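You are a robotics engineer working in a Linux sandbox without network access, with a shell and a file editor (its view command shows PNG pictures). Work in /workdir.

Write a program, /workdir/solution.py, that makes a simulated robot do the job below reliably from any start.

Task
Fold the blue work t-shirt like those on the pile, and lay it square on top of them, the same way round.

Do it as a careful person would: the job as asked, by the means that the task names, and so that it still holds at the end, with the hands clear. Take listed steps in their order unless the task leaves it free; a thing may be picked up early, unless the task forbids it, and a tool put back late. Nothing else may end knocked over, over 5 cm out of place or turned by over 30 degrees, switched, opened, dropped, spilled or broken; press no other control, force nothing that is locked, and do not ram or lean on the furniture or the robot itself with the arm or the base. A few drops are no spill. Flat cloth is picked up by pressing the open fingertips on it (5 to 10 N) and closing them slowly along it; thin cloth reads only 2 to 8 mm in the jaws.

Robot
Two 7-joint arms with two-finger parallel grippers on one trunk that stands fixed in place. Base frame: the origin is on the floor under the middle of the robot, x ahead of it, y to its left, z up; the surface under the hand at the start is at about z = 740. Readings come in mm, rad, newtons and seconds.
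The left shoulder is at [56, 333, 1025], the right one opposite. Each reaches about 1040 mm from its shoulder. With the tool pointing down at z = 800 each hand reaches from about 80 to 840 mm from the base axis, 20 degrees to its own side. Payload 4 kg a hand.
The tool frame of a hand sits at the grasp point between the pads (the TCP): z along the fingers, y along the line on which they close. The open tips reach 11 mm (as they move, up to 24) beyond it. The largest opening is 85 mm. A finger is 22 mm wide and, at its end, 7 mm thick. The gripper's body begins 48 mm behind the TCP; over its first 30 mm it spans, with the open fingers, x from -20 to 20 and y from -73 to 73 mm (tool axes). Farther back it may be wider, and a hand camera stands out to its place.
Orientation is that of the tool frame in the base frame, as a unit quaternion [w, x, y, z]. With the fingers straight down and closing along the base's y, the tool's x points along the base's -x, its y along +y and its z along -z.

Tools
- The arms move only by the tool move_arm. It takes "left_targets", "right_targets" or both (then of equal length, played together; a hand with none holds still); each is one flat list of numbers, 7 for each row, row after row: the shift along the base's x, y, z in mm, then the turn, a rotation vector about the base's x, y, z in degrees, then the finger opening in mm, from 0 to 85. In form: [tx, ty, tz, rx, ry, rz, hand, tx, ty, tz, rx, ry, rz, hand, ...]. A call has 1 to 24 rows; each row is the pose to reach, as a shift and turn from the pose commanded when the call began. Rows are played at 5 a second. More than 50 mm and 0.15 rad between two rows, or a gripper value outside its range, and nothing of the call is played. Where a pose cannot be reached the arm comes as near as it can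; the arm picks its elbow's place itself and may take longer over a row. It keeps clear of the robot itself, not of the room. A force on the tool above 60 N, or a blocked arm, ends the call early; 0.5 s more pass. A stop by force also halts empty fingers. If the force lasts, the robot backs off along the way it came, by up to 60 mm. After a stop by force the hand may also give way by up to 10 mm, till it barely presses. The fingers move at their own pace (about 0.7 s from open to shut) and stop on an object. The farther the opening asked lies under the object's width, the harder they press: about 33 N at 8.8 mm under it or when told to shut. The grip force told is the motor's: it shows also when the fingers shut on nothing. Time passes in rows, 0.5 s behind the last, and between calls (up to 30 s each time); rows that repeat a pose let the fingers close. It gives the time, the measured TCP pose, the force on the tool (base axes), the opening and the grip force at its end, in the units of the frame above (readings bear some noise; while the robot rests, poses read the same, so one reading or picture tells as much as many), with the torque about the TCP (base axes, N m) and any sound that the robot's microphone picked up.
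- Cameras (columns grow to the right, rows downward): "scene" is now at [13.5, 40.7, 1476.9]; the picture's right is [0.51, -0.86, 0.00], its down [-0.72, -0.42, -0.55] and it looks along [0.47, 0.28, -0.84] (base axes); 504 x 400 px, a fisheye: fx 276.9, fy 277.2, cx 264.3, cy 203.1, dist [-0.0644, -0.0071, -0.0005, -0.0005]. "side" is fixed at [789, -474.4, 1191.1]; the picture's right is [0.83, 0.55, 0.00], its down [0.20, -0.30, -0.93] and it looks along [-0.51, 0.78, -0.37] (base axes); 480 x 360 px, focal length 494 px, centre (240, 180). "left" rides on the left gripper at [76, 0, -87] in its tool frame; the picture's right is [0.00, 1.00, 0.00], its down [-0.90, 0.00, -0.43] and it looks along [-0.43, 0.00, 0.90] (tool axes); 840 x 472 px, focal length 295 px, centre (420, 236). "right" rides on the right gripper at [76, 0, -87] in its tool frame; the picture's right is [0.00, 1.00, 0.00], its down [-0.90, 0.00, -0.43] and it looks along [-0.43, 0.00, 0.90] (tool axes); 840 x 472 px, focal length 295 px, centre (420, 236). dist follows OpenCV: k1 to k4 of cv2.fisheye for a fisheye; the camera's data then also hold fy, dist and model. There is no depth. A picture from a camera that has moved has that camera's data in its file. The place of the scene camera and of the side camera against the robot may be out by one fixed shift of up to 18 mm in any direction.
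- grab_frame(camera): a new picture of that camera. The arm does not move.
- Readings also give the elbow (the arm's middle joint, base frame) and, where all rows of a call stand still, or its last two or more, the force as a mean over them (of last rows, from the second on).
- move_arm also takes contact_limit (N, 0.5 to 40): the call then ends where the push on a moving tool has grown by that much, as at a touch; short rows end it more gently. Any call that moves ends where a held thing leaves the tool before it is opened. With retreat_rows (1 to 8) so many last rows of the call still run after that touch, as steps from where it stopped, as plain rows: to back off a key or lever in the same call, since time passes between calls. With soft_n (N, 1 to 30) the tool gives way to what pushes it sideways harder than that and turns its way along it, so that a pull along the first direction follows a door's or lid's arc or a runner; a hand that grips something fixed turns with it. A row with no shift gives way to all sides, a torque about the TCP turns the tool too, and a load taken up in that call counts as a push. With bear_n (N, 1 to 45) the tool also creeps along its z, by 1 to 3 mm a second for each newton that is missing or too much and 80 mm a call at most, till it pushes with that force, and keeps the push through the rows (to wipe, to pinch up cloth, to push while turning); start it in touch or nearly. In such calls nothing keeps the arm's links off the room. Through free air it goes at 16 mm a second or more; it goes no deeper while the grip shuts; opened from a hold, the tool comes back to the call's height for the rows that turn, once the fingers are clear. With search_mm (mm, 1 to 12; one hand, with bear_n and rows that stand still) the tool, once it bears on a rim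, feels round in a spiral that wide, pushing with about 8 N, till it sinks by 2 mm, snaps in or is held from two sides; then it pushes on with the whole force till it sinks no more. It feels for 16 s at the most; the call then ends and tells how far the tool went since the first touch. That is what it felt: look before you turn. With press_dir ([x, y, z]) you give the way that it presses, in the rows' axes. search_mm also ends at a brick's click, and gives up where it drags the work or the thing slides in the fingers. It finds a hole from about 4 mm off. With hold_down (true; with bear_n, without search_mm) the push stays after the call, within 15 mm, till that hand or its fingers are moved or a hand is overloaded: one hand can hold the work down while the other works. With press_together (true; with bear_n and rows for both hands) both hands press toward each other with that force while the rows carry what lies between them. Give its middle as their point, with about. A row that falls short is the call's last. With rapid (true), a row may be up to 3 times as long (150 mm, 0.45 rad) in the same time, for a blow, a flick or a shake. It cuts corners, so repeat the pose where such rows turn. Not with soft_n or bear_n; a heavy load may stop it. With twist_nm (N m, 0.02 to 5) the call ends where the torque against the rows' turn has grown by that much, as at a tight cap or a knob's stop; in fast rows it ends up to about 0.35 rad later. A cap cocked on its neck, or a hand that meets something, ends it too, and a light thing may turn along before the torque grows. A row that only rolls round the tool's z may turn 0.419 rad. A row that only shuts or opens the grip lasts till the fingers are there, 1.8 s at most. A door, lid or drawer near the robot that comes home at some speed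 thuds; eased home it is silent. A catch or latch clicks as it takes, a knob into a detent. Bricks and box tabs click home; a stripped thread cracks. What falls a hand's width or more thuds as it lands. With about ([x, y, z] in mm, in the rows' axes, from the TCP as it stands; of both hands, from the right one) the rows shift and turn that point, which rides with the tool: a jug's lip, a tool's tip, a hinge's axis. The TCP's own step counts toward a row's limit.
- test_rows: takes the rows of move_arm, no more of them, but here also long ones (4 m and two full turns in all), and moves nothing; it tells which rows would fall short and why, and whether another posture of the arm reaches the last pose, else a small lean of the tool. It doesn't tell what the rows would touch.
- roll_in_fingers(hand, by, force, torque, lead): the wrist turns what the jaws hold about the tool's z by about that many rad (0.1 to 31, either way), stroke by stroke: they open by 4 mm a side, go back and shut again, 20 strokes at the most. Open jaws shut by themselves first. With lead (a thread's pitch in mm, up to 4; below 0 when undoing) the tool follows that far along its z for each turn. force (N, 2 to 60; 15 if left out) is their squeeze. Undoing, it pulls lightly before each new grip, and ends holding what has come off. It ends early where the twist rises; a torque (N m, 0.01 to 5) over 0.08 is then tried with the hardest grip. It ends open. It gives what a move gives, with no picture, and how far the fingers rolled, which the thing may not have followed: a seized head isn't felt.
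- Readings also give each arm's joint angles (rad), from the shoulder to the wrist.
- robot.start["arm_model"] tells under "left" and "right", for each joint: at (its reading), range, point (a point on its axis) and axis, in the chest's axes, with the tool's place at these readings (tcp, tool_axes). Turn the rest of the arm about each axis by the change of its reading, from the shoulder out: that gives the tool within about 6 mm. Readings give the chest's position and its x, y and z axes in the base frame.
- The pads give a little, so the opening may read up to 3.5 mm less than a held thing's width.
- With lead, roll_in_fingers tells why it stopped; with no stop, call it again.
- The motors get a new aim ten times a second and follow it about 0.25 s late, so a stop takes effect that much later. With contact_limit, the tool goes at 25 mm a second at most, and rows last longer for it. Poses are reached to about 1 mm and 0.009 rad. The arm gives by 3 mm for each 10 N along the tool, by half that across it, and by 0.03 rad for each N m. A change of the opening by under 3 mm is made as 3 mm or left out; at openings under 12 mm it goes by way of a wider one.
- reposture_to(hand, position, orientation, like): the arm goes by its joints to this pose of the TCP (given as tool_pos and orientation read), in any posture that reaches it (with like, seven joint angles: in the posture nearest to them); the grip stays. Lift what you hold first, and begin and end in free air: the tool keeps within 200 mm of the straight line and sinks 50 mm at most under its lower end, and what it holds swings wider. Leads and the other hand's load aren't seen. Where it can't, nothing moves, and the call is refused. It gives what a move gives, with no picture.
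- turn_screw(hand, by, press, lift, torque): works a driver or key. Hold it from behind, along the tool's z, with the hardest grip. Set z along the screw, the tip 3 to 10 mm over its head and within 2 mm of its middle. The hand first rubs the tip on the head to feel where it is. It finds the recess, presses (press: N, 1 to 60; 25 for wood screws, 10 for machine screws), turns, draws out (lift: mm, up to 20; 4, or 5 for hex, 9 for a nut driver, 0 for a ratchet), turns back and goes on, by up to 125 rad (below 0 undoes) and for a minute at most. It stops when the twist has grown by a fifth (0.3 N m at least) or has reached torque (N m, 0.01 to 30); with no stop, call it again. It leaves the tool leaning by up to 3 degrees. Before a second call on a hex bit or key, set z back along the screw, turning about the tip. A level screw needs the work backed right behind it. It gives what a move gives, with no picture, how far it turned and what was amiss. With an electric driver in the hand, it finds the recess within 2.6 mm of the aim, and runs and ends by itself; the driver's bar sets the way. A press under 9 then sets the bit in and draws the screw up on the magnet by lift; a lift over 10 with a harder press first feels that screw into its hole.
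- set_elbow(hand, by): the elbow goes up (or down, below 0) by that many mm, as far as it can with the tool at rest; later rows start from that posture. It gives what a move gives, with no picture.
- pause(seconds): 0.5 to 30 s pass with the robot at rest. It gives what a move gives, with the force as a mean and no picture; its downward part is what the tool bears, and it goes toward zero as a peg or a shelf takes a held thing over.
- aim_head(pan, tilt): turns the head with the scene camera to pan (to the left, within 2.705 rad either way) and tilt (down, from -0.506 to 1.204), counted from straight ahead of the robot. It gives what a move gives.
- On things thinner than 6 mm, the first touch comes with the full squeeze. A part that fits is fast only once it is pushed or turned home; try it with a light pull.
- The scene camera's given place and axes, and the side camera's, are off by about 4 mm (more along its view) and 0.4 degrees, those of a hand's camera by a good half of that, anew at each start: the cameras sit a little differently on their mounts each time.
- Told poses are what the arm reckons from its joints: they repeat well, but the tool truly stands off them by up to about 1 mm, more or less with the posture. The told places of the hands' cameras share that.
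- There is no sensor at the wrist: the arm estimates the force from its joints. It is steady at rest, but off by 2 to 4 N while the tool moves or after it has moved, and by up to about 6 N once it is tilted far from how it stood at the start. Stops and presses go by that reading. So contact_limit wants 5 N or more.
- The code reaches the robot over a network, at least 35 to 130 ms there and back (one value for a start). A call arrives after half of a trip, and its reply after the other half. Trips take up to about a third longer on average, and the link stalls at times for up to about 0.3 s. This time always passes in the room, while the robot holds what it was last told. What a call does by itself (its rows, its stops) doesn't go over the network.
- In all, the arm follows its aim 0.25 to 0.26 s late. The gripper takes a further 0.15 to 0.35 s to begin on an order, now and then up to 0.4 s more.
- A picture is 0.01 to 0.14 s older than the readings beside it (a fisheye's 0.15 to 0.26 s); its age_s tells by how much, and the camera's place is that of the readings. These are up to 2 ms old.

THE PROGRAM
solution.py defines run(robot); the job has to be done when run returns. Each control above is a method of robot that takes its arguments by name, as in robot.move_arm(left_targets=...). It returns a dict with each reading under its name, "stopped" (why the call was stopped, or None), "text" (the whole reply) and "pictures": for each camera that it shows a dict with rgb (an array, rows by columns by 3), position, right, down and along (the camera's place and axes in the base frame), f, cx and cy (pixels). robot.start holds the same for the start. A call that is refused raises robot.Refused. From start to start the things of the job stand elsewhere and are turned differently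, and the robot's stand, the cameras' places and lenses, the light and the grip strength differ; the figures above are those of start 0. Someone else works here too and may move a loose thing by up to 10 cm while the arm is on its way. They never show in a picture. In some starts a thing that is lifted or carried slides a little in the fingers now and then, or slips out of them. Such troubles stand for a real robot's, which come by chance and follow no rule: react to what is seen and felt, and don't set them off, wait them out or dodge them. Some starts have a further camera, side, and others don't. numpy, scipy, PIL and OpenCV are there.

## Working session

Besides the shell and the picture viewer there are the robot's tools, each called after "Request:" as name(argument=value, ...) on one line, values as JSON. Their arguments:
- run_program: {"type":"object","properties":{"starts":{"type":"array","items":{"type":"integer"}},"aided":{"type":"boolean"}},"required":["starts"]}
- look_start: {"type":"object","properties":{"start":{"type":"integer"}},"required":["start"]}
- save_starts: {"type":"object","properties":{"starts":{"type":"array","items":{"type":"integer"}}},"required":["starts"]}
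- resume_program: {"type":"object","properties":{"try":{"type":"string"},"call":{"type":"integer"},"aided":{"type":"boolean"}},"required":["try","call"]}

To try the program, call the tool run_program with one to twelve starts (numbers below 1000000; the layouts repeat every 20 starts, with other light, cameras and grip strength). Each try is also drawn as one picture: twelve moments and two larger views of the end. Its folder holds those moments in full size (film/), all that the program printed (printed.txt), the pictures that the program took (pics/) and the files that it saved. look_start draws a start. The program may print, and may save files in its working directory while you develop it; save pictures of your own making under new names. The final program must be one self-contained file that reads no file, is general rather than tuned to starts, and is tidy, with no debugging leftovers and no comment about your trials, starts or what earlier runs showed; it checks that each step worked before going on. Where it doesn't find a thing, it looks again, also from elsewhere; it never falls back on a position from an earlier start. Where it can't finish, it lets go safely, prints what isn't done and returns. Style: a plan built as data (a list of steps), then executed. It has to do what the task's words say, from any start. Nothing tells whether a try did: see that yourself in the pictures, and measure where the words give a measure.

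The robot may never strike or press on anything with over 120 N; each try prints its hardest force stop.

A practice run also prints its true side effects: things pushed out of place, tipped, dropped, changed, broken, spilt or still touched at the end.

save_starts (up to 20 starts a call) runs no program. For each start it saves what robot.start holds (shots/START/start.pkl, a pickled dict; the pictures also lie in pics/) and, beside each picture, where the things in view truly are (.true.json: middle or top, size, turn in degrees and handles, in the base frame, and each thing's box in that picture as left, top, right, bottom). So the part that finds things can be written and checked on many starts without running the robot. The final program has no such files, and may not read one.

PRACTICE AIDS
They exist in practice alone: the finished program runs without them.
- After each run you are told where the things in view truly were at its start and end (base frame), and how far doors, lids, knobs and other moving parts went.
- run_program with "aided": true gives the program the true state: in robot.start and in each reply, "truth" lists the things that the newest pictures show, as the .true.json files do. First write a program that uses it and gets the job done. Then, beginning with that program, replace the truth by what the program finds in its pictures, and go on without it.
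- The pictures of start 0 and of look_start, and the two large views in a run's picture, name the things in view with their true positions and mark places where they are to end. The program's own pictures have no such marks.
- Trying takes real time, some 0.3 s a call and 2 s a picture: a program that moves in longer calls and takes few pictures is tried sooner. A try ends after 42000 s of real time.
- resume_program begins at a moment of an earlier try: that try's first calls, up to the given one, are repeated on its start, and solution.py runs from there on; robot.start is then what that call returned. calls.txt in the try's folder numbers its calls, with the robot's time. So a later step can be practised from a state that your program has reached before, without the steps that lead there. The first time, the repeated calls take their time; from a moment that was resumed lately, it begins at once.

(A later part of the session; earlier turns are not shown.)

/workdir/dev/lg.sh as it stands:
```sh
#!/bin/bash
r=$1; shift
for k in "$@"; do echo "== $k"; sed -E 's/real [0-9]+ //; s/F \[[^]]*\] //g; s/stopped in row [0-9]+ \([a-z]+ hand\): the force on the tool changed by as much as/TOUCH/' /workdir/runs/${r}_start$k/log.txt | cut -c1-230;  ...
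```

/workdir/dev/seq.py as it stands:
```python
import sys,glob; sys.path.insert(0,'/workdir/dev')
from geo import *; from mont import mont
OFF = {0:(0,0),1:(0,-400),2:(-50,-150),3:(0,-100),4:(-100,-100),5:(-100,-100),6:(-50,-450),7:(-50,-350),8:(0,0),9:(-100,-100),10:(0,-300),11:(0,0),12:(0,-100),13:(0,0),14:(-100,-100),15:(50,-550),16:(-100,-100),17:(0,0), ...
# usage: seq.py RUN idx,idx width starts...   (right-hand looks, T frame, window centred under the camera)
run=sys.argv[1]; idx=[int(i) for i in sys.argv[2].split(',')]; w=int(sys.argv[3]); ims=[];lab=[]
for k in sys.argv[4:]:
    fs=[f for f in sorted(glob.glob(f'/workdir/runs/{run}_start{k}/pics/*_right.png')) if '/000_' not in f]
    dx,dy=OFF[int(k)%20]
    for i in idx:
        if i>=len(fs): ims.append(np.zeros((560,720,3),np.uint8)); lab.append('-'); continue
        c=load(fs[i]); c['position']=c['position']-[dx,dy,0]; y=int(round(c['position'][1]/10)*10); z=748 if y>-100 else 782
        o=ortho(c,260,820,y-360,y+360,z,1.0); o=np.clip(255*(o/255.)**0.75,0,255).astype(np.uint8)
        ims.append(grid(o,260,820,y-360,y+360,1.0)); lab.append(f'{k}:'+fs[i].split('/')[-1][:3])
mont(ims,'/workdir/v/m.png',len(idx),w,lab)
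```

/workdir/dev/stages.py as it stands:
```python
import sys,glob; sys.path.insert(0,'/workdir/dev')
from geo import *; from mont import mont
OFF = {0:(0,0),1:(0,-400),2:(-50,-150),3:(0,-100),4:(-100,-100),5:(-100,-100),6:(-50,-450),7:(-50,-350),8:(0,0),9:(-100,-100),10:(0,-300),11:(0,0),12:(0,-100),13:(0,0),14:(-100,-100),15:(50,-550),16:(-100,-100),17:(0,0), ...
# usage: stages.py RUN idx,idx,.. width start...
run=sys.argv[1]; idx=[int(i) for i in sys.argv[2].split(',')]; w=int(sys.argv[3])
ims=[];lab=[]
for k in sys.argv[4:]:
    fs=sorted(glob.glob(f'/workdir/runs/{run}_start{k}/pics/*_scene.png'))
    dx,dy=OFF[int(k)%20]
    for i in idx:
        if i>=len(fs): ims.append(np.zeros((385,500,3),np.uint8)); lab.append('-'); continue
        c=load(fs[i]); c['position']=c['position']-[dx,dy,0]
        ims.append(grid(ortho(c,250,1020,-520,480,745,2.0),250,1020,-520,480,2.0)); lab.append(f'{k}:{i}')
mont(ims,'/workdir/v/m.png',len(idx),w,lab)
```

View /workdir/v/a.png

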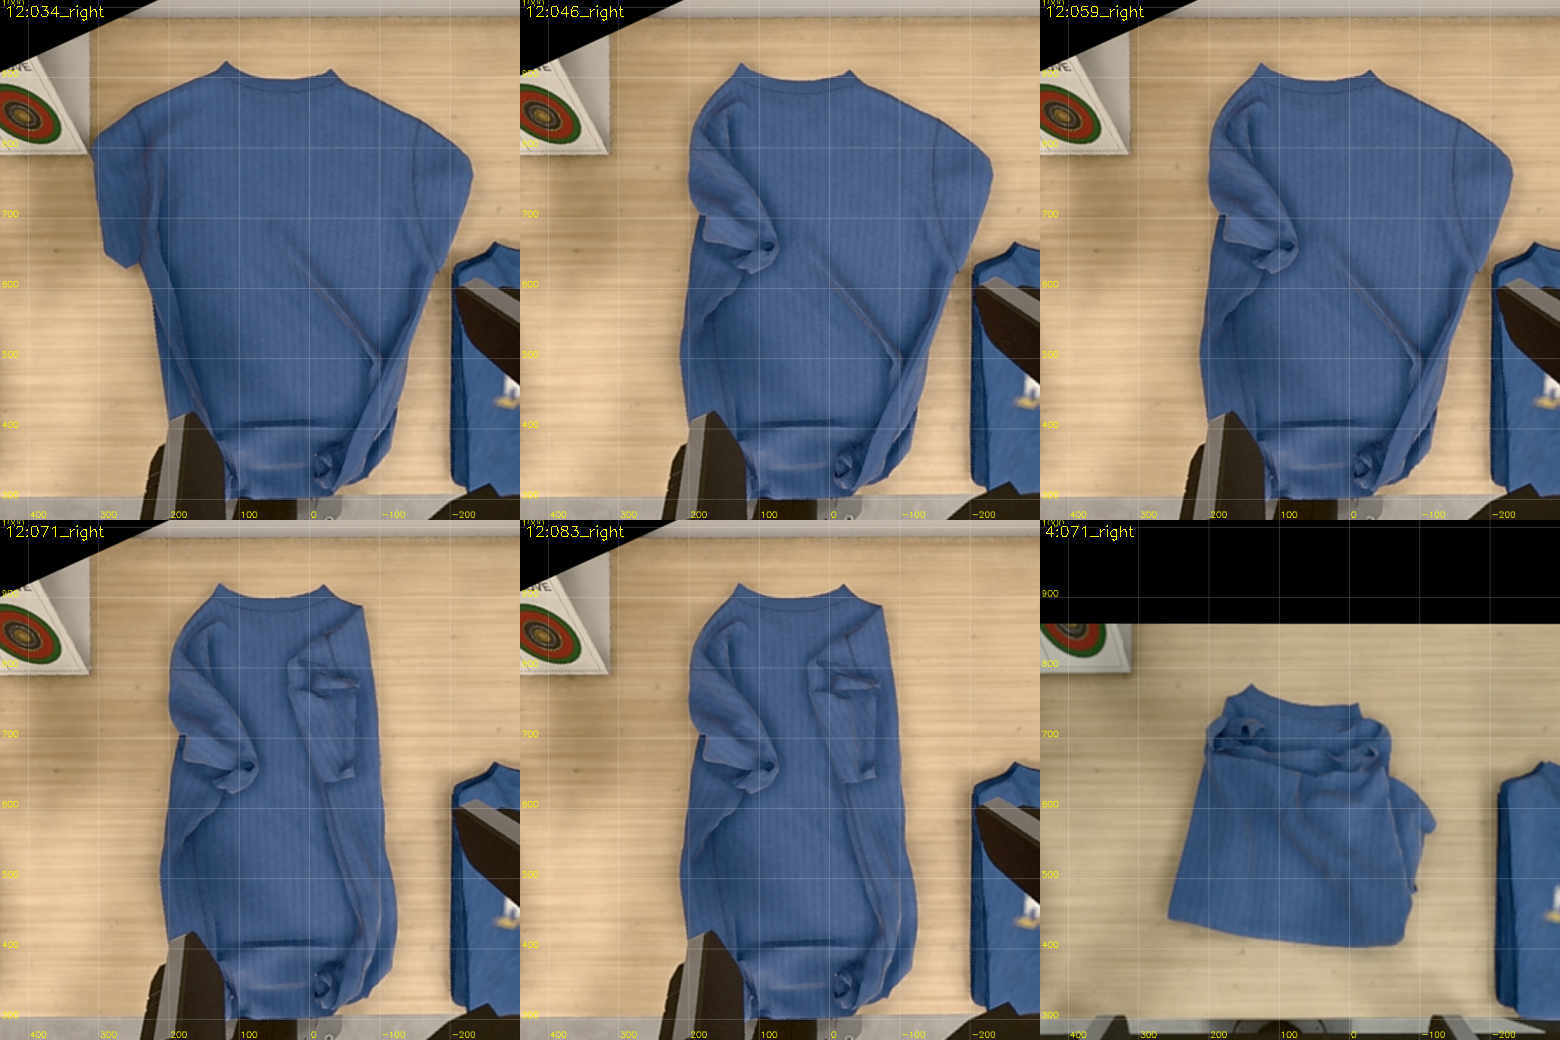

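View /workdir/v/b.png

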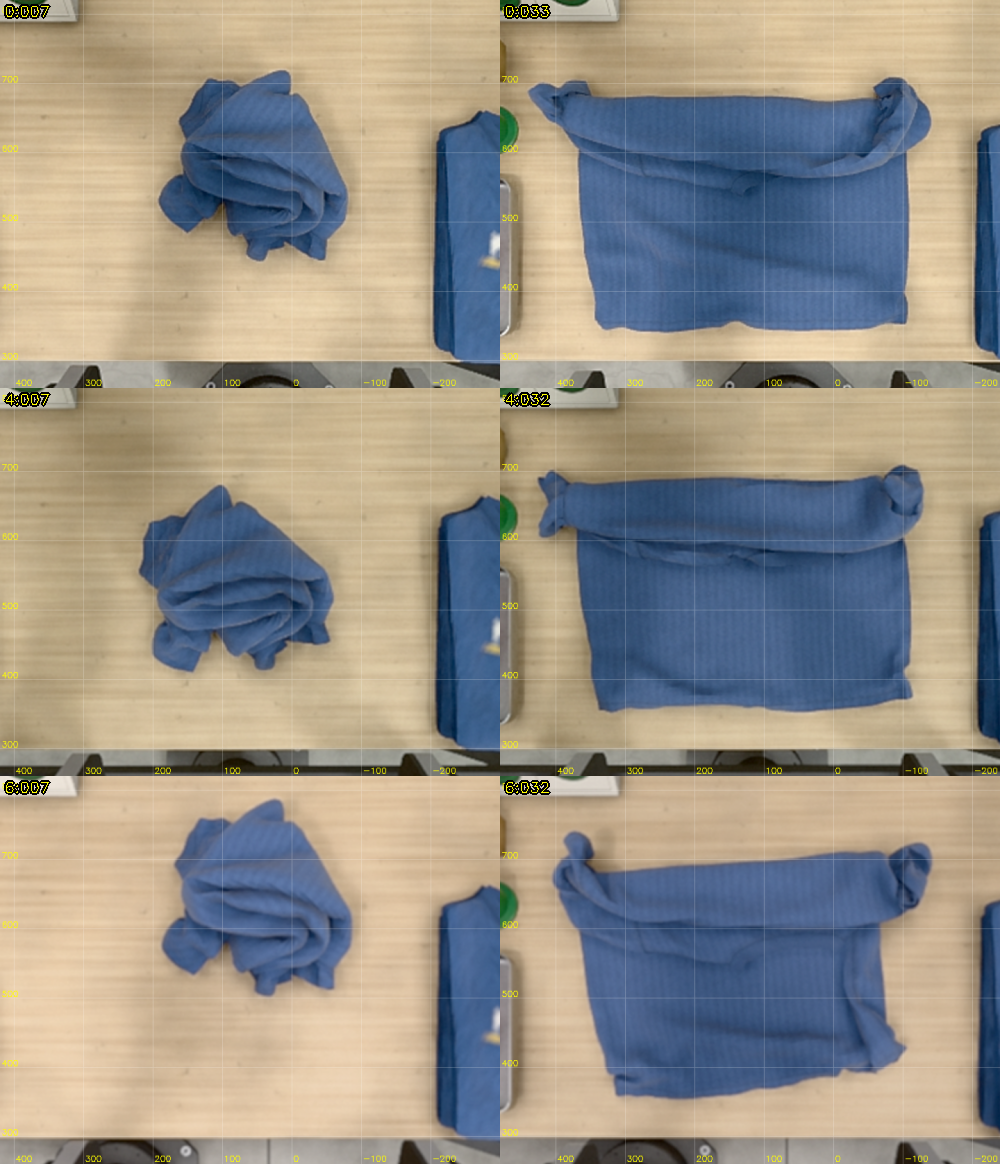

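```bash
cd /workdir; grep -l "left the tool" runs/*/log.txt runs/*/calls.txt runs/*/printed.txt 2>/dev/null; grep -h "left the tool" runs/*/log.txt | cut -c1-260; echo; bash dev/lg.sh 007 4 | head -90; cat runs/007_start4/printed.txt | head -30
```

```text
runs/007_start0/log.txt
runs/007_start2/log.txt
runs/007_start9/log.txt
runs/014_start6/log.txt
[lift] real 959 t 54.0 stopped in row 20 (left hand): the held thing left the tool; the commanded  | l [834, 214, 1375] F [-0.3, -0.1, -1.5] w 0.0 g 20.2 | r [833, -203, 1374] F [-0.1, -0.4, 0.6] w 3.6 g 12.3
[hemfold] real 1728 t 109.9 stopped in row 2 (right hand): the held thing left the tool; the commanded  | l [566, -36, 840] F [-0.9, -1.0, -1.1] w 0.0 g 26.7 | r [496, -212, 840] F [-1.0, 1.1, 1.8] w 0.0 g 26.7
[lift] real 957 t 51.2 stopped in row 4 (right hand): the held thing left the tool; the commanded  | l [360, 189, 904] F [-1.7, -0.3, -0.6] w 2.3 g 25.7 | r [618, -15, 925] F [-1.9, 0.0, -1.2] w 0.0 g 15.0
[lay2] real 1267 t 59.4 stopped in row 11 (right hand): the held thing left the tool; the commanded | l [418, 305, 1090] F [-1.7, 1.0, -0.5] w 3.6 g 22.2 | r [422, -174, 1178] F [0.2, -1.8, 1.0] w 0.0 g 18.1
[hemfold] real 2173 t 103.1 stopped in row 15 (left hand): the held thing left the tool; the commanded  | l [303, 29, 795] F [-1.2, 1.4, 5.3] w 0.0 g 18.6 | r [487, -43, 785] F [-1.7, -0.6, 0.6] w 3.2 g 23.2
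63 [carry] real 4240 t 169.9 stopped in row 3 (right hand): the held thing left the tool; the commanded  | l [472, -231, 802] F [1.0, -0.7, -1.0] w 5.3 g 42.0 | r [430, -533, 813] F [-1.3, -0.6, 0.2] w 0.0 g 33.9

== 4
[post] t 10.3  | l [415, 197, 1083] w 85.2 g 0.1 | r [429, -166, 1060] w 85.2 g 0.1
[post] t 19.4  | l [415, 197, 1083] w 85.2 g 0.0 | r [429, -166, 1060] w 85.2 g 0.1
[go] t 21.1  | l [331, 69, 920] w 40.0 g 0.0 | r [360, -140, 920] w 40.4 g 0.1
[down] t 22.6  | l [331, 69, 767] w 40.0 g 0.2 | r [361, -140, 767] w 40.4 g 0.0
[fingers] t 24.4  | l [332, 68, 768] w 4.0 g 20.4 | r [361, -139, 766] w 3.2 g 34.1
[lay1] t 29.9  | l [384, 336, 1128] w 4.0 g 20.3 | r [384, -216, 1093] w 3.2 g 33.6
[lay1] t 32.7  | l [580, 231, 788] w 4.0 g 20.5 | r [590, -231, 849] w 3.2 g 33.2
[fingers] t 34.0  | l [580, 232, 788] w 40.0 g 0.0 | r [589, -231, 848] w 40.4 g 0.0
[go] t 37.2  | l [330, 231, 998] w 40.0 g 0.1 | r [330, -261, 997] w 40.4 g 0.0
   truth {'centre': [513, 6, 753], 'top_z': 800, 'own_corners': [[293, -190, 742], [302, 248, 753], [576, 235, 758], [607, -252, 741]], 'lies_open': 0.51, 'neck': [590, 56, 742]}
[down] t 39.8  | l [313, 235, 766] w 33.1 g 0.6 | r [305, -176, 766] w 34.5 g 0.1
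[fingers] t 42.3  | l [313, 234, 766] w 2.9 g 34.0 | r [306, -176, 767] w 4.0 g 33.9
[lift] t 48.1  | l [831, 99, 1426] w 2.9 g 33.7 | r [830, -318, 1425] w 3.6 g 33.8
[lay2] t 54.4  | l [253, 158, 807] w 2.9 g 33.5 | r [252, -260, 807] w 3.6 g 33.6
[lay2] t 55.2  | l [231, 158, 783] w 2.9 g 33.5 | r [229, -258, 783] w 3.6 g 33.7
   truth {'centre': [553, -79, 747], 'top_z': 781, 'own_corners': [[209, -274, 760], [226, 163, 774], [760, 135, 756], [710, -324, 741]], 'lies_open': 0.85, 'neck': [855, -85, 742]}
[go] t 57.0  | l [231, 158, 788] w 2.9 g 34.0 | r [229, -258, 788] w 3.6 g 33.8
[corners] t 59.4  | l [230, 13, 776] w 2.9 g 34.1 | r [228, -113, 775] w 3.6 g 33.8
[fingers] t 60.7  | l [229, 16, 774] w 31.2 g 0.2 | r [228, -116, 774] w 31.2 g 0.1
[up] t 61.7  | l [230, 15, 866] w 31.6 g 0.0 | r [229, -114, 864] w 31.2 g 0.0
[away] t 64.2  | l [301, 301, 1098] w 31.6 g 0.1 | r [329, -430, 1098] w 31.6 g 0.1
   truth {'centre': [546, -78, 747], 'top_z': 778, 'own_corners': [[217, -122, 752], [218, 9, 764], [755, 142, 758], [682, -320, 741]], 'lies_open': 0.71, 'neck': [849, -92, 745]}
[down] t 67.8  | l [300, 300, 1098] w 31.6 g 0.0 | r [717, -290, 766] w 34.8 g 0.2
[fingers] t 73.4  | l [300, 300, 1098] w 31.6 g 0.2 | r [719, -290, 766] w 4.0 g 5.3
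[sleeve] t 75.8  | l [300, 300, 1098] w 31.6 g 0.0 | r [724, -148, 773] w 3.6 g 4.5
[fingers] t 77.1  | l [300, 300, 1098] w 31.6 g 0.1 | r [724, -147, 772] w 31.6 g 0.1
[up] t 78.0  | l [301, 300, 1098] w 31.6 g 0.1 | r [724, -147, 862] w 31.6 g 0.1
[away] t 81.0  | l [300, 300, 1098] w 31.6 g 0.0 | r [328, -431, 1093] w 31.6 g 0.0
   truth {'centre': [549, -62, 749], 'top_z': 781, 'own_corners': [[218, -122, 752], [218, 9, 764], [755, 142, 758], [696, -256, 741]], 'lies_open': 0.63, 'neck': [851, -89, 742]}
[down] t 86.5  | l [300, 300, 1098] w 31.6 g 0.1 | r [741, 120, 768] w 43.9 g 1.0
[fingers] t 92.0  | l [300, 300, 1098] w 31.6 g 0.0 | r [740, 121, 771] w 4.4 g 6.4
[sleeve] t 94.6  | l [300, 300, 1098] w 31.6 g 0.0 | r [732, -25, 775] w 4.0 g 4.7
[fingers] t 96.9  | l [300, 300, 1098] w 31.6 g 0.1 | r [732, -25, 776] w 32.0 g 0.1
[up] t 97.9  | l [300, 300, 1098] w 31.6 g 0.1 | r [730, -27, 862] w 32.0 g 0.1
[away] t 101.2  | l [300, 300, 1098] w 31.6 g 0.0 | r [327, -433, 1093] w 32.0 g 0.1
   truth {'centre': [546, -77, 750], 'top_z': 784, 'own_corners': [[218, -122, 752], [219, 8, 764], [747, -24, 766], [697, -255, 741]], 'lies_open': 0.56, 'neck': [846, -81, 742]}
[down] t 105.5  | l [243, 38, 771] w 34.8 g 0.0 | r [232, -154, 770] w 36.4 g 2.6
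[fingers] t 106.9  | l [242, 37, 770] w 4.0 g 34.4 | r [228, -154, 770] w 1.6 g 33.5
[hemfold] t 111.2  | l [797, 17, 789] w 4.0 g 33.8 | r [787, -175, 788] w 1.6 g 33.5
[fingers] t 112.3  | l [797, 17, 788] w 32.0 g 0.0 | r [788, -175, 788] w 31.6 g 0.0
[up] t 113.3  | l [797, 17, 878] w 32.0 g 0.1 | r [787, -175, 879] w 31.6 g 0.0
[away] t 117.1  | l [299, 301, 1097] w 32.0 g 0.1 | r [331, -432, 1098] w 31.6 g 0.1
   truth {'centre': [675, -79, 756], 'top_z': 805, 'own_corners': [[749, -102, 745], [794, -11, 794], [761, -36, 753], [707, -254, 741]], 'lies_open': 0.29, 'neck': [854, -83, 742]}
[down] t 120.9  | l [299, 301, 1097] w 32.0 g 0.0 | r [527, -69, 781] w 80.3 g 0.1
[fingers] t 122.5  | l [299, 301, 1097] w 32.0 g 0.0 | r [527, -70, 781] w 0.0 g 22.9
[carry] t 127.8  | l [299, 301, 1097] w 32.0 g 0.0 | r [614, -263, 1215] w 0.0 g 23.2
[carry] t 131.4  | l [299, 301, 1097] w 32.0 g 0.1 | r [520, -452, 1220] w 0.0 g 22.8
[lay] t 136.2  | l [299, 301, 1097] w 32.0 g 0.1 | r [212, -452, 815] w 0.0 g 22.6
[fingers] t 137.6  | l [299, 301, 1097] w 32.0 g 0.0 | r [212, -452, 815] w 45.2 g 0.1
[up] t 139.5  | l [299, 301, 1097] w 32.0 g 0.1 | r [212, -452, 935] w 45.2 g 0.1
[go] t 142.7  | l [299, 301, 1097] w 32.0 g 0.1 | r [330, -453, 1150] w 85.2 g 0.1
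   truth {'centre': [675, -79, 756], 'top_z': 805, 'own_corners': [[749, -102, 745], [794, -11, 794], [761, -36, 753], [707, -254, 741]], 'lies_open': 0.29, 'neck': [854, -83, 742]}
```

```bash
cd /workdir; python3 dev/stages.py 007 1,2,3,4,5,6 300 0 5 12 4 8 11
```

```text
(no output)
```

View /workdir/v/m.png

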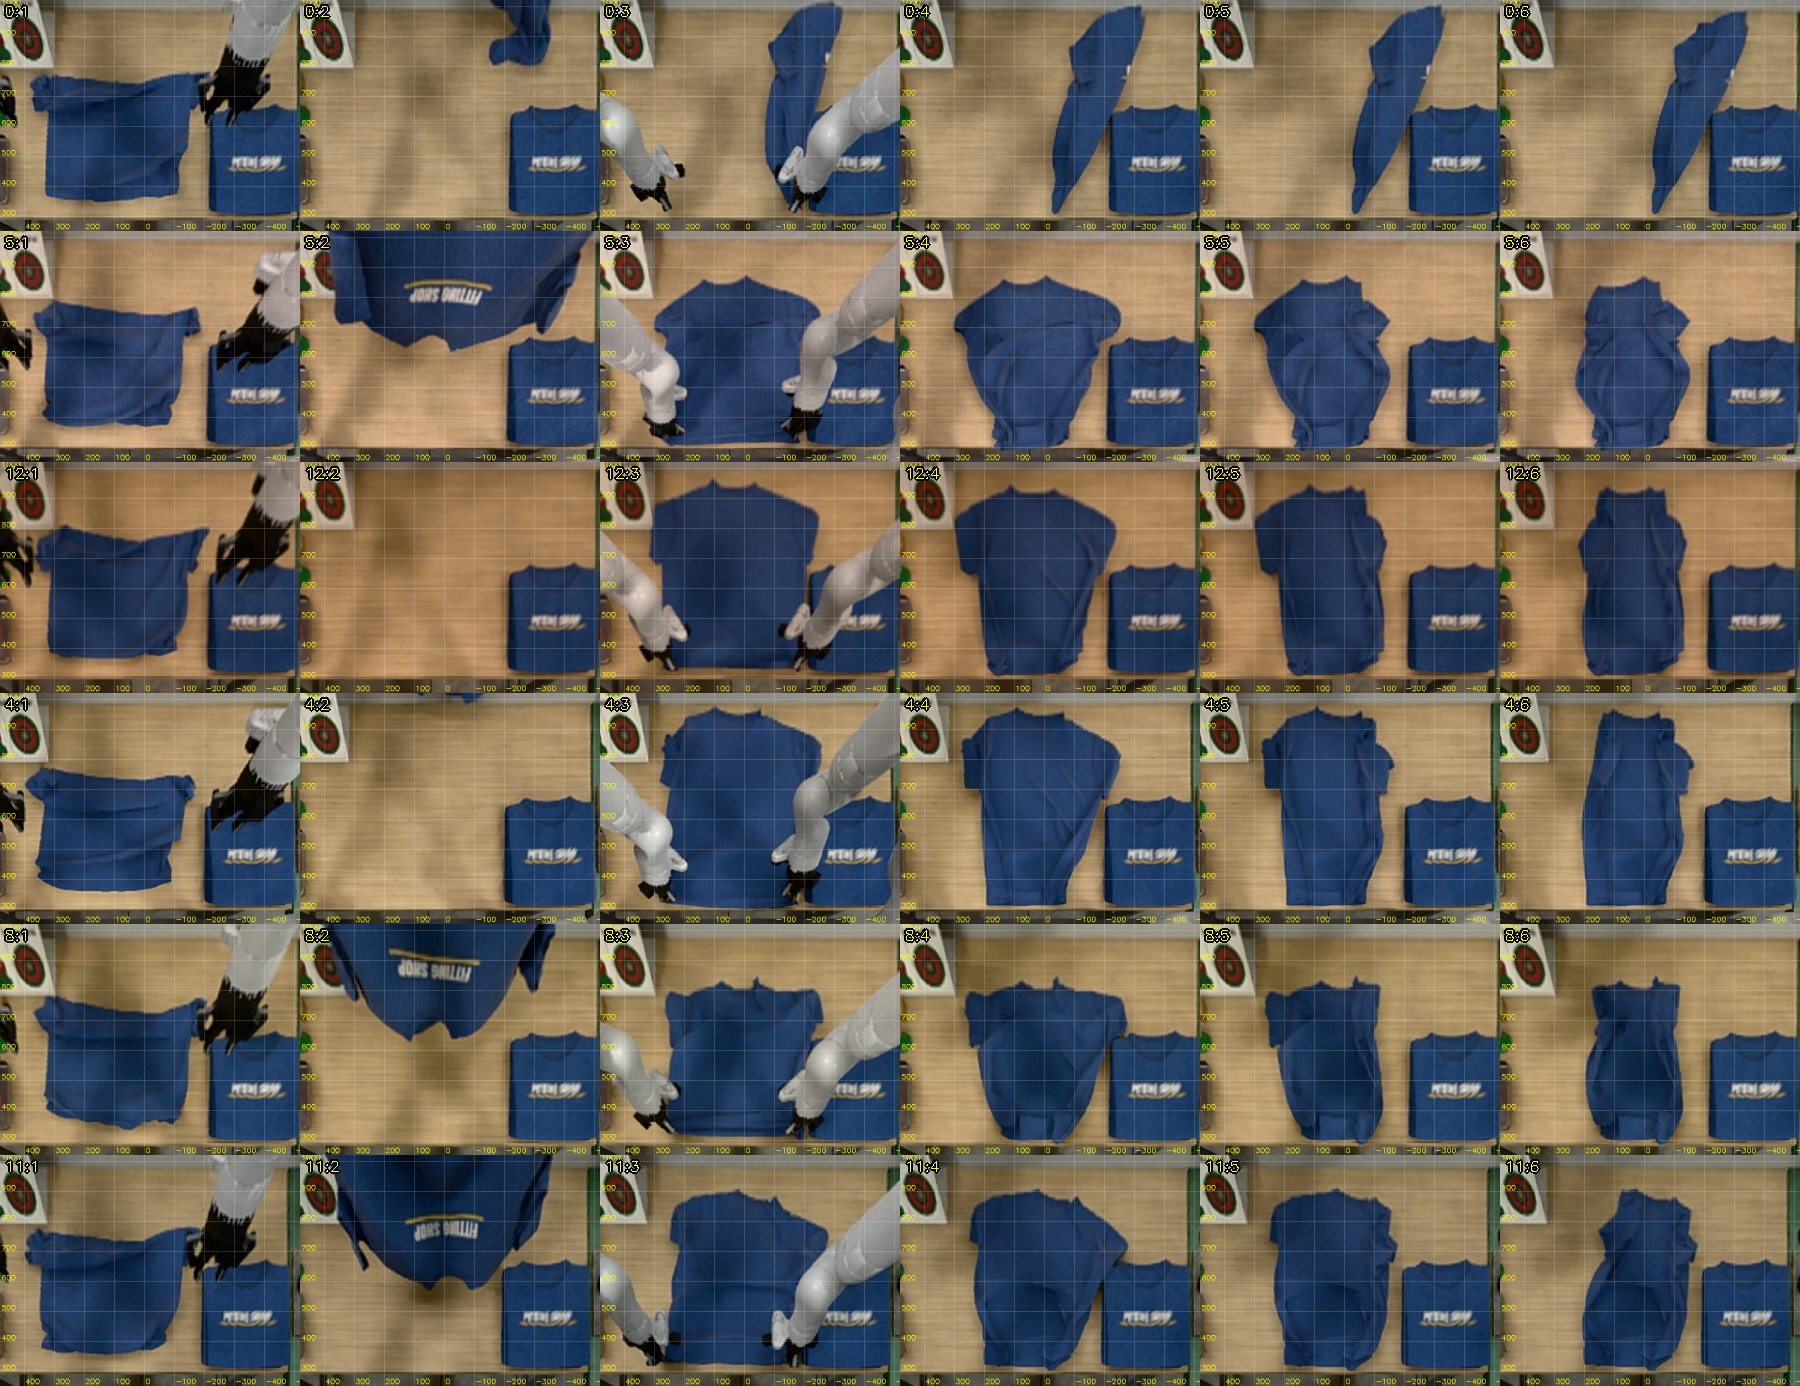

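```bash
cd /workdir; bash dev/lg.sh 007 0 9 | grep -E "==|fingers|lift|lay2" | head -24; bash dev/lg.sh 008 12 | grep -vE "truth|view|up\]" | head -50; bash dev/lg.sh 014 6 | sed -n '66,80p'
```

```text
== 0
[fingers] t 25.8  | l [516, 163, 767] w 4.3 g 33.1 | r [458, -38, 766] w 3.2 g 33.1
[fingers] t 37.1  | l [679, 332, 787] w 40.5 g 0.1 | r [690, -130, 848] w 40.5 g 0.0
[fingers] t 49.0  | l [394, 312, 768] w 0.8 g 29.4 | r [390, -86, 766] w 3.6 g 13.2
[lift] t 54.0 stopped in row 20 (left hand): the held thing left the tool; the commanded  | l [834, 214, 1375] w 0.0 g 20.2 | r [833, -203, 1374] w 3.6 g 12.3
[lay2] t 59.5  | l [452, 250, 913] w 0.0 g 20.5 | r [452, -166, 914] w 3.6 g 12.5
[lay2] t 61.0  | l [329, 258, 785] w 0.0 g 20.0 | r [330, -159, 785] w 3.6 g 12.3
[fingers] t 67.8  | l [329, 120, 778] w 32.1 g 0.0 | r [328, -21, 778] w 32.3 g 0.0
[fingers] t 77.2  | l [400, 400, 1100] w 32.1 g 0.0 | r [730, -424, 765] w 0.0 g 27.0
[fingers] t 81.2  | l [400, 400, 1100] w 32.1 g 0.1 | r [785, -290, 778] w 32.1 g 0.0
[fingers] t 93.0  | l [885, -44, 769] w 0.0 g 26.5 | r [430, -330, 1100] w 32.1 g 0.1
[fingers] t 97.7  | l [831, -176, 777] w 31.6 g 0.0 | r [430, -330, 1100] w 32.1 g 0.1
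[fingers] t 108.9  | l [539, -24, 774] w 0.0 g 26.6 | r [468, -200, 782] w 0.0 g 22.5
[fingers] t 111.3  | l [566, -36, 840] w 32.1 g 0.0 | r [496, -212, 840] w 32.1 g 0.1
[fingers] t 124.8  | l [400, 400, 1100] w 32.1 g 0.1 | r [630, -168, 774] w 4.1 g 9.2
[fingers] t 140.8  | l [400, 400, 1100] w 32.1 g 0.0 | r [313, -353, 813] w 45.2 g 0.0
== 9
[fingers] t 25.1  | l [350, 138, 767] w 4.4 g 22.6 | r [324, -70, 766] w 3.6 g 22.4
[fingers] t 34.9  | l [589, 102, 788] w 40.5 g 0.0 | r [439, -230, 848] w 40.5 g 0.0
[fingers] t 48.5  | l [312, 226, 768] w 4.0 g 23.0 | r [567, 90, 771] w 4.0 g 6.3
[lift] t 53.7  | l [200, 306, 1348] w 4.0 g 22.9 | r [199, -174, 1436] w 2.5 g 2.9
[lay2] t 59.4 stopped in row 11 (right hand): the held thing left the tool; the commanded | l [418, 305, 1090] w 3.6 g 22.2 | r [422, -174, 1178] w 0.0 g 18.1
[fingers] t 65.0  | l [614, 305, 778] w 31.5 g 0.0 | r [353, -174, 780] w 31.9 g 0.1
[fingers] t 80.1  | l [343, 342, 771] w 5.1 g 22.6 | r [218, -47, 766] w 7.2 g 2.2
== 12
[go] t 63.9  | l [330, 158, 792] w 2.0 g 23.6 | r [331, -257, 792] w 3.2 g 23.8
[corners] t 66.2  | l [330, 20, 778] w 2.0 g 23.8 | r [330, -124, 778] w 3.2 g 24.0
[fingers] t 68.7  | l [331, 20, 778] w 31.6 g 0.1 | r [329, -125, 778] w 32.0 g 0.1
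[down] t 77.0  | l [380, 381, 1100] w 32.0 g 0.1 | r [680, 194, 772] w 34.1 g 0.0
[fingers] t 77.7  | l [380, 381, 1100] w 32.0 g 0.1 | r [680, 193, 770] w 34.1 g 0.1
t: 77.7
left_tool_pos: [379.9, 380.7, 1100.0]
left_orientation: [0.0, 1.0, -0.002, -0.001]
left_wrist_force: [-0.3, -0.7, -0.6]
left_moment: [0.0, -0.07, -0.12]
left_grip_width: 32.0
left_finger_force: 0.1
left_joint angles: [0.731, 0.01, 0.918, 1.677, -0.009, 1.459, 0.19]
left_elbow: [73.1, 329.0, 1445.1]
right_tool_pos: [679.7, 193.3, 770.5]
right_orientation: [-0.062, 0.923, 0.336, 0.178]
right_wrist_force: [1.0, -0.4, 2.2]
right_moment: [0.01, 0.24, -0.08]
right_grip_width: 34.1
right_finger_force: 0.1
right_joint angles: [0.794, 1.25, 0.332, 0.661, -0.379, 0.885, 0.14]
right_elbow: [344.9, -48.9, 1155.2]
right joints allow a turn about the tool's z of: [3.316, -3.142]
chest position: [0.0, -0.0, 1024.7]
chest axes: [[1.0, 0.0, 0.0], [0.0, 1.0, 0.0], [0.0, 0.0, 1.0]]
head pan, tilt: [0.0, 0.902]
[fingers] t 79.7  | l [380, 381, 1100] w 32.0 g 0.0 | r [680, 194, 769] w 2.0 g 24.1
t: 79.7
left_tool_pos: [379.8, 380.6, 1100.1]
left_orientation: [0.0, 1.0, -0.002, -0.001]
left_wrist_force: [-0.1, -0.8, -0.6]
left_moment: [-0.03, -0.06, -0.15]
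left_grip_width: 32.0
left_finger_force: 0.0
left_joint angles: [0.731, 0.01, 0.918, 1.677, -0.009, 1.459, 0.19]
left_elbow: [73.1, 329.0, 1445.1]
right_tool_pos: [680.0, 193.8, 769.2]
right_orientation: [-0.062, 0.923, 0.336, 0.178]
right_wrist_force: [0.6, -0.8, 6.0]
right_moment: [-0.02, 0.33, -0.02]
right_grip_width: 2.0
right_finger_force: 24.1
right_joint angles: [0.792, 1.253, 0.332, 0.66, -0.379, 0.883, 0.14]
right_elbow: [345.0, -49.1, 1154.0]
right joints allow a turn about the tool's z of: [3.316, -3.142]
chest position: [-0.1, -0.0, 1024.7]
chest axes: [[1.0, 0.0, 0.0001], [0.0, 1.0, 0.0], [-0.0001, 0.0, 1.0]]
head pan, tilt: [0.0, 0.902]
[go] t 80.4  | l [380, 381, 1100] w 32.0 g 0.1 | r [680, 193, 774] w 2.0 g 23.9
61 [touch] t 166.2 TOUCH  | l [528, -243, 761] w 44.5 g 0.3 | r [393, -522, 776] w 44.5 g 0.7
62 [fingers] t 168.8  | l [528, -242, 757] w 5.3 g 41.8 | r [391, -522, 778] w 0.0 g 31.5
63 [carry] t 169.9 stopped in row 3 (right hand): the held thing left the tool; the commanded  | l [472, -231, 802] w 5.3 g 42.0 | r [430, -533, 813] w 0.0 g 33.9
65 [lay] t 175.6  | l [269, -480, 793] w 5.3 g 41.8 | r [267, -790, 792] w 0.0 g 34.2
66 [fingers] t 176.9  | l [268, -480, 792] w 40.0 g 0.0 | r [268, -790, 792] w 40.0 g 0.2
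67 [up] t 178.7  | l [268, -480, 881] w 40.0 g 0.1 | r [268, -791, 882] w 40.0 g 0.0
68 [view] t 182.9  | l [349, -150, 1050] w 40.0 g 0.0 | r [315, -635, 1209] w 84.8 g 0.0
   truth {'centre': [427, -465, 797], 'top_z': 869, 'own_corners': [[515, -434, 790], [445, -434, 754], [418, -425, 743], [565, -462, 780]], 'lies_open': 0.13, 'neck': [546, -451, 763]}
70 [above] t 187.0  | l [349, -150, 1050] w 40.0 g 0.0 | r [430, -449, 790] w 85.1 g 1.2
71 [in] t 189.2 TOUCH  | l [350, -150, 1050] w 40.0 g 0.0 | r [431, -448, 763] w 85.1 g 1.5
72 [push] t 192.8  | l [349, -150, 1050] w 40.0 g 0.0 | r [429, -650, 764] w 85.1 g 1.9
73 [out] t 194.2  | l [350, -150, 1050] w 40.0 g 0.1 | r [429, -643, 872] w 84.8 g 0.0
74 [view] t 197.6  | l [349, -150, 1050] w 40.0 g 0.0 | r [314, -804, 1209] w 84.8 g 0.1
   truth {'centre': [429, -654, 786], 'top_z': 857, 'own_corners': [[518, -618, 770], [446, -635, 748], [418, -622, 744], [569, -641, 770]], 'lies_open': 0.13, 'neck': [555, -650, 753]}
```

```bash
cd /workdir; bash dev/lg.sh 014 0 4 10 12 13 | grep -E "==|fingers|lift|carry" | sed -E 's/\[[-0-9, ]+\] w/w/g' | cut -c1-90 | awk '{printf "%s\n",$0}' | grep -vE "w (3[0-9]|4[0-9])\.[0-9] g 0\.[0-9] \| r w (3[0-9]|4[0-9])" | head -70; cat runs/007_start0/calls.txt | head -20
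```

```text
== 0
9 [fingers] t 31.9  | l w 4.1 g 33.0 | r w 3.2 g 32.9
17 [fingers] t 55.2  | l w 3.6 g 10.7 | r w 4.8 g 33.2
27 [fingers] t 87.2  | l w 4.8 g 8.6 | r w 2.0 g 32.1
28 [lift] t 91.4  | l w 4.3 g 8.3 | r w 2.0 g 32.0
39 [fingers] t 113.8  | l w 4.3 g 32.7 | r w 2.4 g 32.8
41 [fingers] t 118.2  | l w 32.3 g 0.1 | r w 2.4 g 32.8
51 [fingers] t 137.9  | l w 0.0 g 24.4 | r w 0.0 g 25.0
53 [fingers] t 141.7  | l w 32.1 g 0.0 | r w 0.0 g 24.4
63 [fingers] t 163.2  | l w 1.5 g 32.3 | r w 2.0 g 33.0
64 [carry] t 169.3  | l w 1.5 g 32.0 | r w 2.0 g 33.1
65 [carry] t 170.3  | l w 1.5 g 32.0 | r w 2.0 g 32.4
== 4
9 [fingers] t 36.8  | l w 4.8 g 9.1 | r w 3.6 g 34.4
17 [fingers] t 57.2  | l w 3.2 g 33.9 | r w 5.6 g 33.6
27 [fingers] t 86.8  | l w 5.6 g 8.8 | r w 2.3 g 33.9
28 [lift] t 91.4  | l w 4.8 g 5.8 | r w 2.3 g 33.8
39 [fingers] t 115.3  | l w 2.9 g 33.7 | r w 2.3 g 33.9
48 [fingers] t 152.0  | l w 5.6 g 4.5 | r w 4.4 g 33.9
57 [fingers] t 172.3  | l w 2.0 g 33.8 | r w 4.4 g 33.7
58 [carry] t 178.5  | l w 2.0 g 33.9 | r w 4.4 g 34.1
59 [carry] t 179.4  | l w 2.0 g 33.9 | r w 4.4 g 33.9
== 10
9 [fingers] t 32.3  | l w 4.0 g 27.7 | r w 3.5 g 27.5
17 [fingers] t 54.9  | l w 4.0 g 7.8 | r w 4.8 g 28.0
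27 [fingers] t 85.7  | l w 5.3 g 3.3 | r w 2.9 g 5.3
28 [lift] t 89.9  | l w 4.8 g 3.4 | r w 2.4 g 4.7
39 [fingers] t 115.9  | l w 2.0 g 27.9 | r w 5.9 g 13.4
41 [fingers] t 120.5  | l w 31.9 g 0.0 | r w 5.9 g 14.2
51 [fingers] t 141.6  | l w 2.0 g 27.5 | r w 0.0 g 23.0
53 [fingers] t 144.9  | l w 31.9 g 0.0 | r w 0.0 g 22.4
70 [fingers] t 188.5  | l w 0.0 g 15.1 | r w 0.0 g 20.1
71 [carry] t 194.7  | l w 0.0 g 14.8 | r w 0.0 g 20.2
72 [carry] t 196.4  | l w 0.0 g 14.8 | r w 0.0 g 20.1
== 12
9 [fingers] t 33.0  | l w 4.0 g 23.8 | r w 3.6 g 23.7
17 [fingers] t 56.0  | l w 3.6 g 6.8 | r w 4.4 g 23.9
27 [fingers] t 88.1  | l w 4.0 g 23.9 | r w 6.4 g 5.4
28 [lift] t 93.1  | l w 4.0 g 23.8 | r w 5.6 g 3.2
39 [fingers] t 116.8  | l w 2.3 g 23.8 | r w 4.0 g 23.4
41 [fingers] t 122.3  | l w 31.6 g 0.0 | r w 4.0 g 23.4
50 [fingers] t 140.3  | l w 2.0 g 23.7 | r w 85.2 g 0.0
52 [fingers] t 143.8  | l w 32.0 g 0.1 | r w 85.2 g 0.1
59 [fingers] t 160.3  | l w 0.0 g 19.5 | r w 2.3 g 23.4
60 [carry] t 165.7  | l w 0.0 g 19.3 | r w 2.3 g 24.0
61 [carry] t 167.3  | l w 0.0 g 19.4 | r w 2.3 g 23.6
== 13
9 [fingers] t 32.8  | l w 3.9 g 36.6 | r w 3.1 g 36.9
17 [fingers] t 53.8  | l w 3.6 g 37.0 | r w 6.7 g 26.9
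27 [fingers] t 85.6  | l w 5.3 g 3.7 | r w 2.0 g 36.4
28 [lift] t 89.8  | l w 3.6 g 37.5 | r w 2.0 g 36.5
39 [fingers] t 112.1  | l w 0.0 g 29.8 | r w 2.0 g 36.9
41 [fingers] t 117.4  | l w 31.9 g 0.0 | r w 2.0 g 37.1
51 [fingers] t 143.3  | l w 5.3 g 36.5 | r w 4.8 g 9.7
53 [fingers] t 149.2  | l w 31.9 g 0.0 | r w 4.8 g 9.5
1 1.4 s aim_head
2 9.6 s reposture_to
3 18.8 s reposture_to
4 21.3 s move_arm
5 23.6 s move_arm
6 25.8 s move_arm
7 31.9 s move_arm
8 35.0 s move_arm
9 37.1 s move_arm
10 40.3 s move_arm
11 40.4 s grab_frame
12 43.5 s move_arm
13 49.0 s move_arm
14 54.0 s move_arm
15 54.0 s grab_frame
16 59.5 s move_arm
17 61.0 s move_arm
18 61.1 s grab_frame
19 64.1 s move_arm
20 66.5 s move_arm
```

```bash
cd /workdir; grep -E "^\[fingers" runs/008_start12/log.txt | sed -E 's/real [0-9]+ //' | cut -d'|' -f1,3; for k in 0 10 12 13; do echo == $k; grep -B3 -E "fingers.*w 0\.0" runs/014_start$k/log.txt | grep -E "touch|fingers|down" | sed -E 's/real [0-9]+ //; s/stopped in row [0-9]+ \([a-z]+ hand\): the force on the tool changed by as much as/TOUCH/' | cut -c1-200; done
```

```text
[fingers] t 68.7  | r [329, -125, 778] F [4.3, 0.7, 0.2] w 32.0 g 0.1
[fingers] t 77.7  | r [680, 193, 770] F [1.0, -0.4, 2.2] w 34.1 g 0.1
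[fingers] t 79.7  | r [680, 194, 769] F [0.6, -0.8, 6.0] w 2.0 g 24.1
[fingers] t 81.2  | r [680, 193, 774] F [0.9, 0.2, 0.1] w 2.0 g 23.7
[fingers] t 85.8  | r [674, -27, 775] F [1.7, 1.5, 0.8] w 32.0 g 0.1
[fingers] t 94.6  | r [802, 177, 767] F [1.1, -0.7, 2.5] w 34.1 g 0.1
[fingers] t 96.0  | r [802, 176, 766] F [1.2, -0.6, 2.9] w 0.0 g 18.5
[fingers] t 98.2  | r [802, 176, 775] F [1.9, -1.6, 1.3] w 0.0 g 18.9
[fingers] t 102.7  | r [796, -18, 779] F [1.1, -1.6, 0.7] w 32.0 g 0.0
[fingers] t 112.4  | r [772, -314, 770] F [2.5, -0.8, 1.0] w 33.5 g 0.1
[fingers] t 114.8  | r [773, -314, 768] F [2.6, -1.4, 6.2] w 2.3 g 24.1
[fingers] t 116.3  | r [772, -314, 772] F [1.0, 0.0, 0.8] w 2.3 g 24.0
[fingers] t 120.8  | r [778, -79, 774] F [1.6, -0.6, -0.4] w 32.0 g 0.1
[fingers] t 130.1  | r [663, -280, 766] F [0.3, -1.5, 0.2] w 34.5 g 0.0
[fingers] t 131.3  | r [663, -280, 766] F [0.3, -1.4, 0.7] w 0.0 g 19.8
[fingers] t 132.9  | r [663, -280, 773] F [2.1, -0.3, 0.1] w 0.0 g 19.3
[fingers] t 136.8  | r [668, -106, 778] F [2.7, -0.4, -1.4] w 32.0 g 0.0
== 0
48 [down] t 133.1  | l [636, 285, 753] F [-0.2, -0.4, -0.3] w 32.3 g 0.3 | r [637, -65, 754] F [-0.2, 0.1, -0.1] w 34.4 g 0.0
49 [touch] t 134.4 TOUCH w | l [636, 285, 745] F [0.0, -0.4, 1.4] w 32.3 g 0.1 | r [637, -65, 754] F [0.6, 0.4, 0.8] w 34.0 g 0.0
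50 [touch] t 135.9 TOUCH  | l [636, 285, 745] F [1.1, -0.5, 0.5] w 32.3 g 0.1 | r [637, -65, 741] F [-0.3, -0.9, 0.8] w 34.0 g 0.0
51 [fingers] t 137.9  | l [637, 285, 743] F [-1.3, 0.5, 7.5] w 0.0 g 24.4 | r [637, -65, 742] F [-2.3, -1.4, 6.7] w 0.0 g 25.0
53 [fingers] t 141.7  | l [636, 230, 756] F [-1.3, -0.5, 1.7] w 32.1 g 0.0 | r [637, -65, 742] F [-2.6, -1.6, 7.2] w 0.0 g 24.4
== 10
48 [down] t 136.7  | l [638, -69, 754] F [0.2, 2.7, 3.3] w 35.2 g 0.1 | r [610, -356, 753] F [-1.3, 0.3, 0.9] w 34.1 g 0.0
49 [touch] t 138.1 TOUCH w | l [639, -69, 749] F [0.0, 0.0, 2.9] w 35.2 g 0.4 | r [610, -356, 753] F [-1.4, 0.3, 0.8] w 34.1 g 0.0
50 [touch] t 139.5 TOUCH  | l [639, -68, 749] F [0.9, -0.5, 3.4] w 34.8 g 0.0 | r [611, -356, 743] F [-0.4, -0.1, 2.1] w 34.1 g 0.1
51 [fingers] t 141.6  | l [639, -69, 747] F [-1.0, 0.3, 5.4] w 2.0 g 27.5 | r [610, -357, 744] F [-1.3, -0.1, 5.8] w 0.0 g 23.0
53 [fingers] t 144.9  | l [638, -71, 757] F [-1.0, 2.0, 2.5] w 31.9 g 0.0 | r [610, -357, 744] F [-1.4, -0.1, 6.0] w 0.0 g 22.4
67 [down] t 179.2  | l [648, -70, 767] F [0.5, 2.8, 1.9] w 44.4 g 0.0 | r [628, -340, 768] F [-0.9, -0.4, -1.7] w 43.6 g 0.0
68 [touch] t 181.0 TOUCH w | l [649, -71, 748] F [0.9, 1.8, 3.5] w 44.4 g 0.7 | r [628, -340, 767] F [-0.8, -0.3, -1.8] w 43.6 g 0.0
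69 [touch] t 182.9 TOUCH  | l [648, -70, 749] F [1.6, 2.2, 3.2] w 44.4 g 0.0 | r [628, -340, 744] F [-0.3, 0.6, 2.4] w 43.6 g 0.5
70 [fingers] t 188.5  | l [648, -71, 747] F [-0.8, 2.8, 6.0] w 0.0 g 15.1 | r [629, -340, 744] F [-2.0, 1.7, 6.2] w 0.0 g 20.1
== 12
56 [down] t 154.5  | l [590, 171, 767] F [-0.6, -1.6, -0.1] w 45.2 g 0.0 | r [660, -66, 768] F [1.8, 1.5, -0.3] w 43.6 g 0.0
57 [touch] t 156.4 TOUCH w | l [590, 171, 743] F [-1.0, 0.2, 1.6] w 45.2 g 0.5 | r [660, -66, 768] F [1.8, 1.4, -0.5] w 43.6 g 0.0
58 [touch] t 158.3 TOUCH  | l [590, 171, 743] F [-0.7, 0.0, 1.0] w 45.2 g 0.1 | r [660, -66, 744] F [1.5, -0.4, 0.7] w 43.9 g 0.9
59 [fingers] t 160.3  | l [591, 170, 745] F [-3.7, -0.7, 6.3] w 0.0 g 19.5 | r [661, -65, 746] F [-0.6, 0.3, 5.5] w 2.3 g 23.4
== 13
36 [down] t 107.6  | l [656, 364, 754] F [-0.9, -0.8, -1.3] w 32.5 g 0.2 | r [630, -93, 752] F [0.4, 0.7, -0.2] w 34.4 g 0.1
37 [touch] t 108.9 TOUCH w | l [657, 364, 746] F [-2.5, 2.5, 3.2] w 32.5 g 0.5 | r [630, -93, 752] F [0.1, 1.0, -0.6] w 34.4 g 0.1
38 [touch] t 110.3 TOUCH  | l [657, 364, 746] F [-2.5, 2.2, 2.7] w 32.5 g 0.3 | r [630, -93, 746] F [0.1, -0.3, 2.6] w 34.4 g 0.4
39 [fingers] t 112.1  | l [657, 364, 746] F [-1.1, 1.9, 5.2] w 0.0 g 29.8 | r [631, -93, 746] F [-0.6, -0.7, 6.2] w 2.0 g 36.9
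```

```bash
cd /workdir; python3 dev/seq.py 014 2,3,4,5 440 0 10 12 13 4
```

```text
(no output)
```

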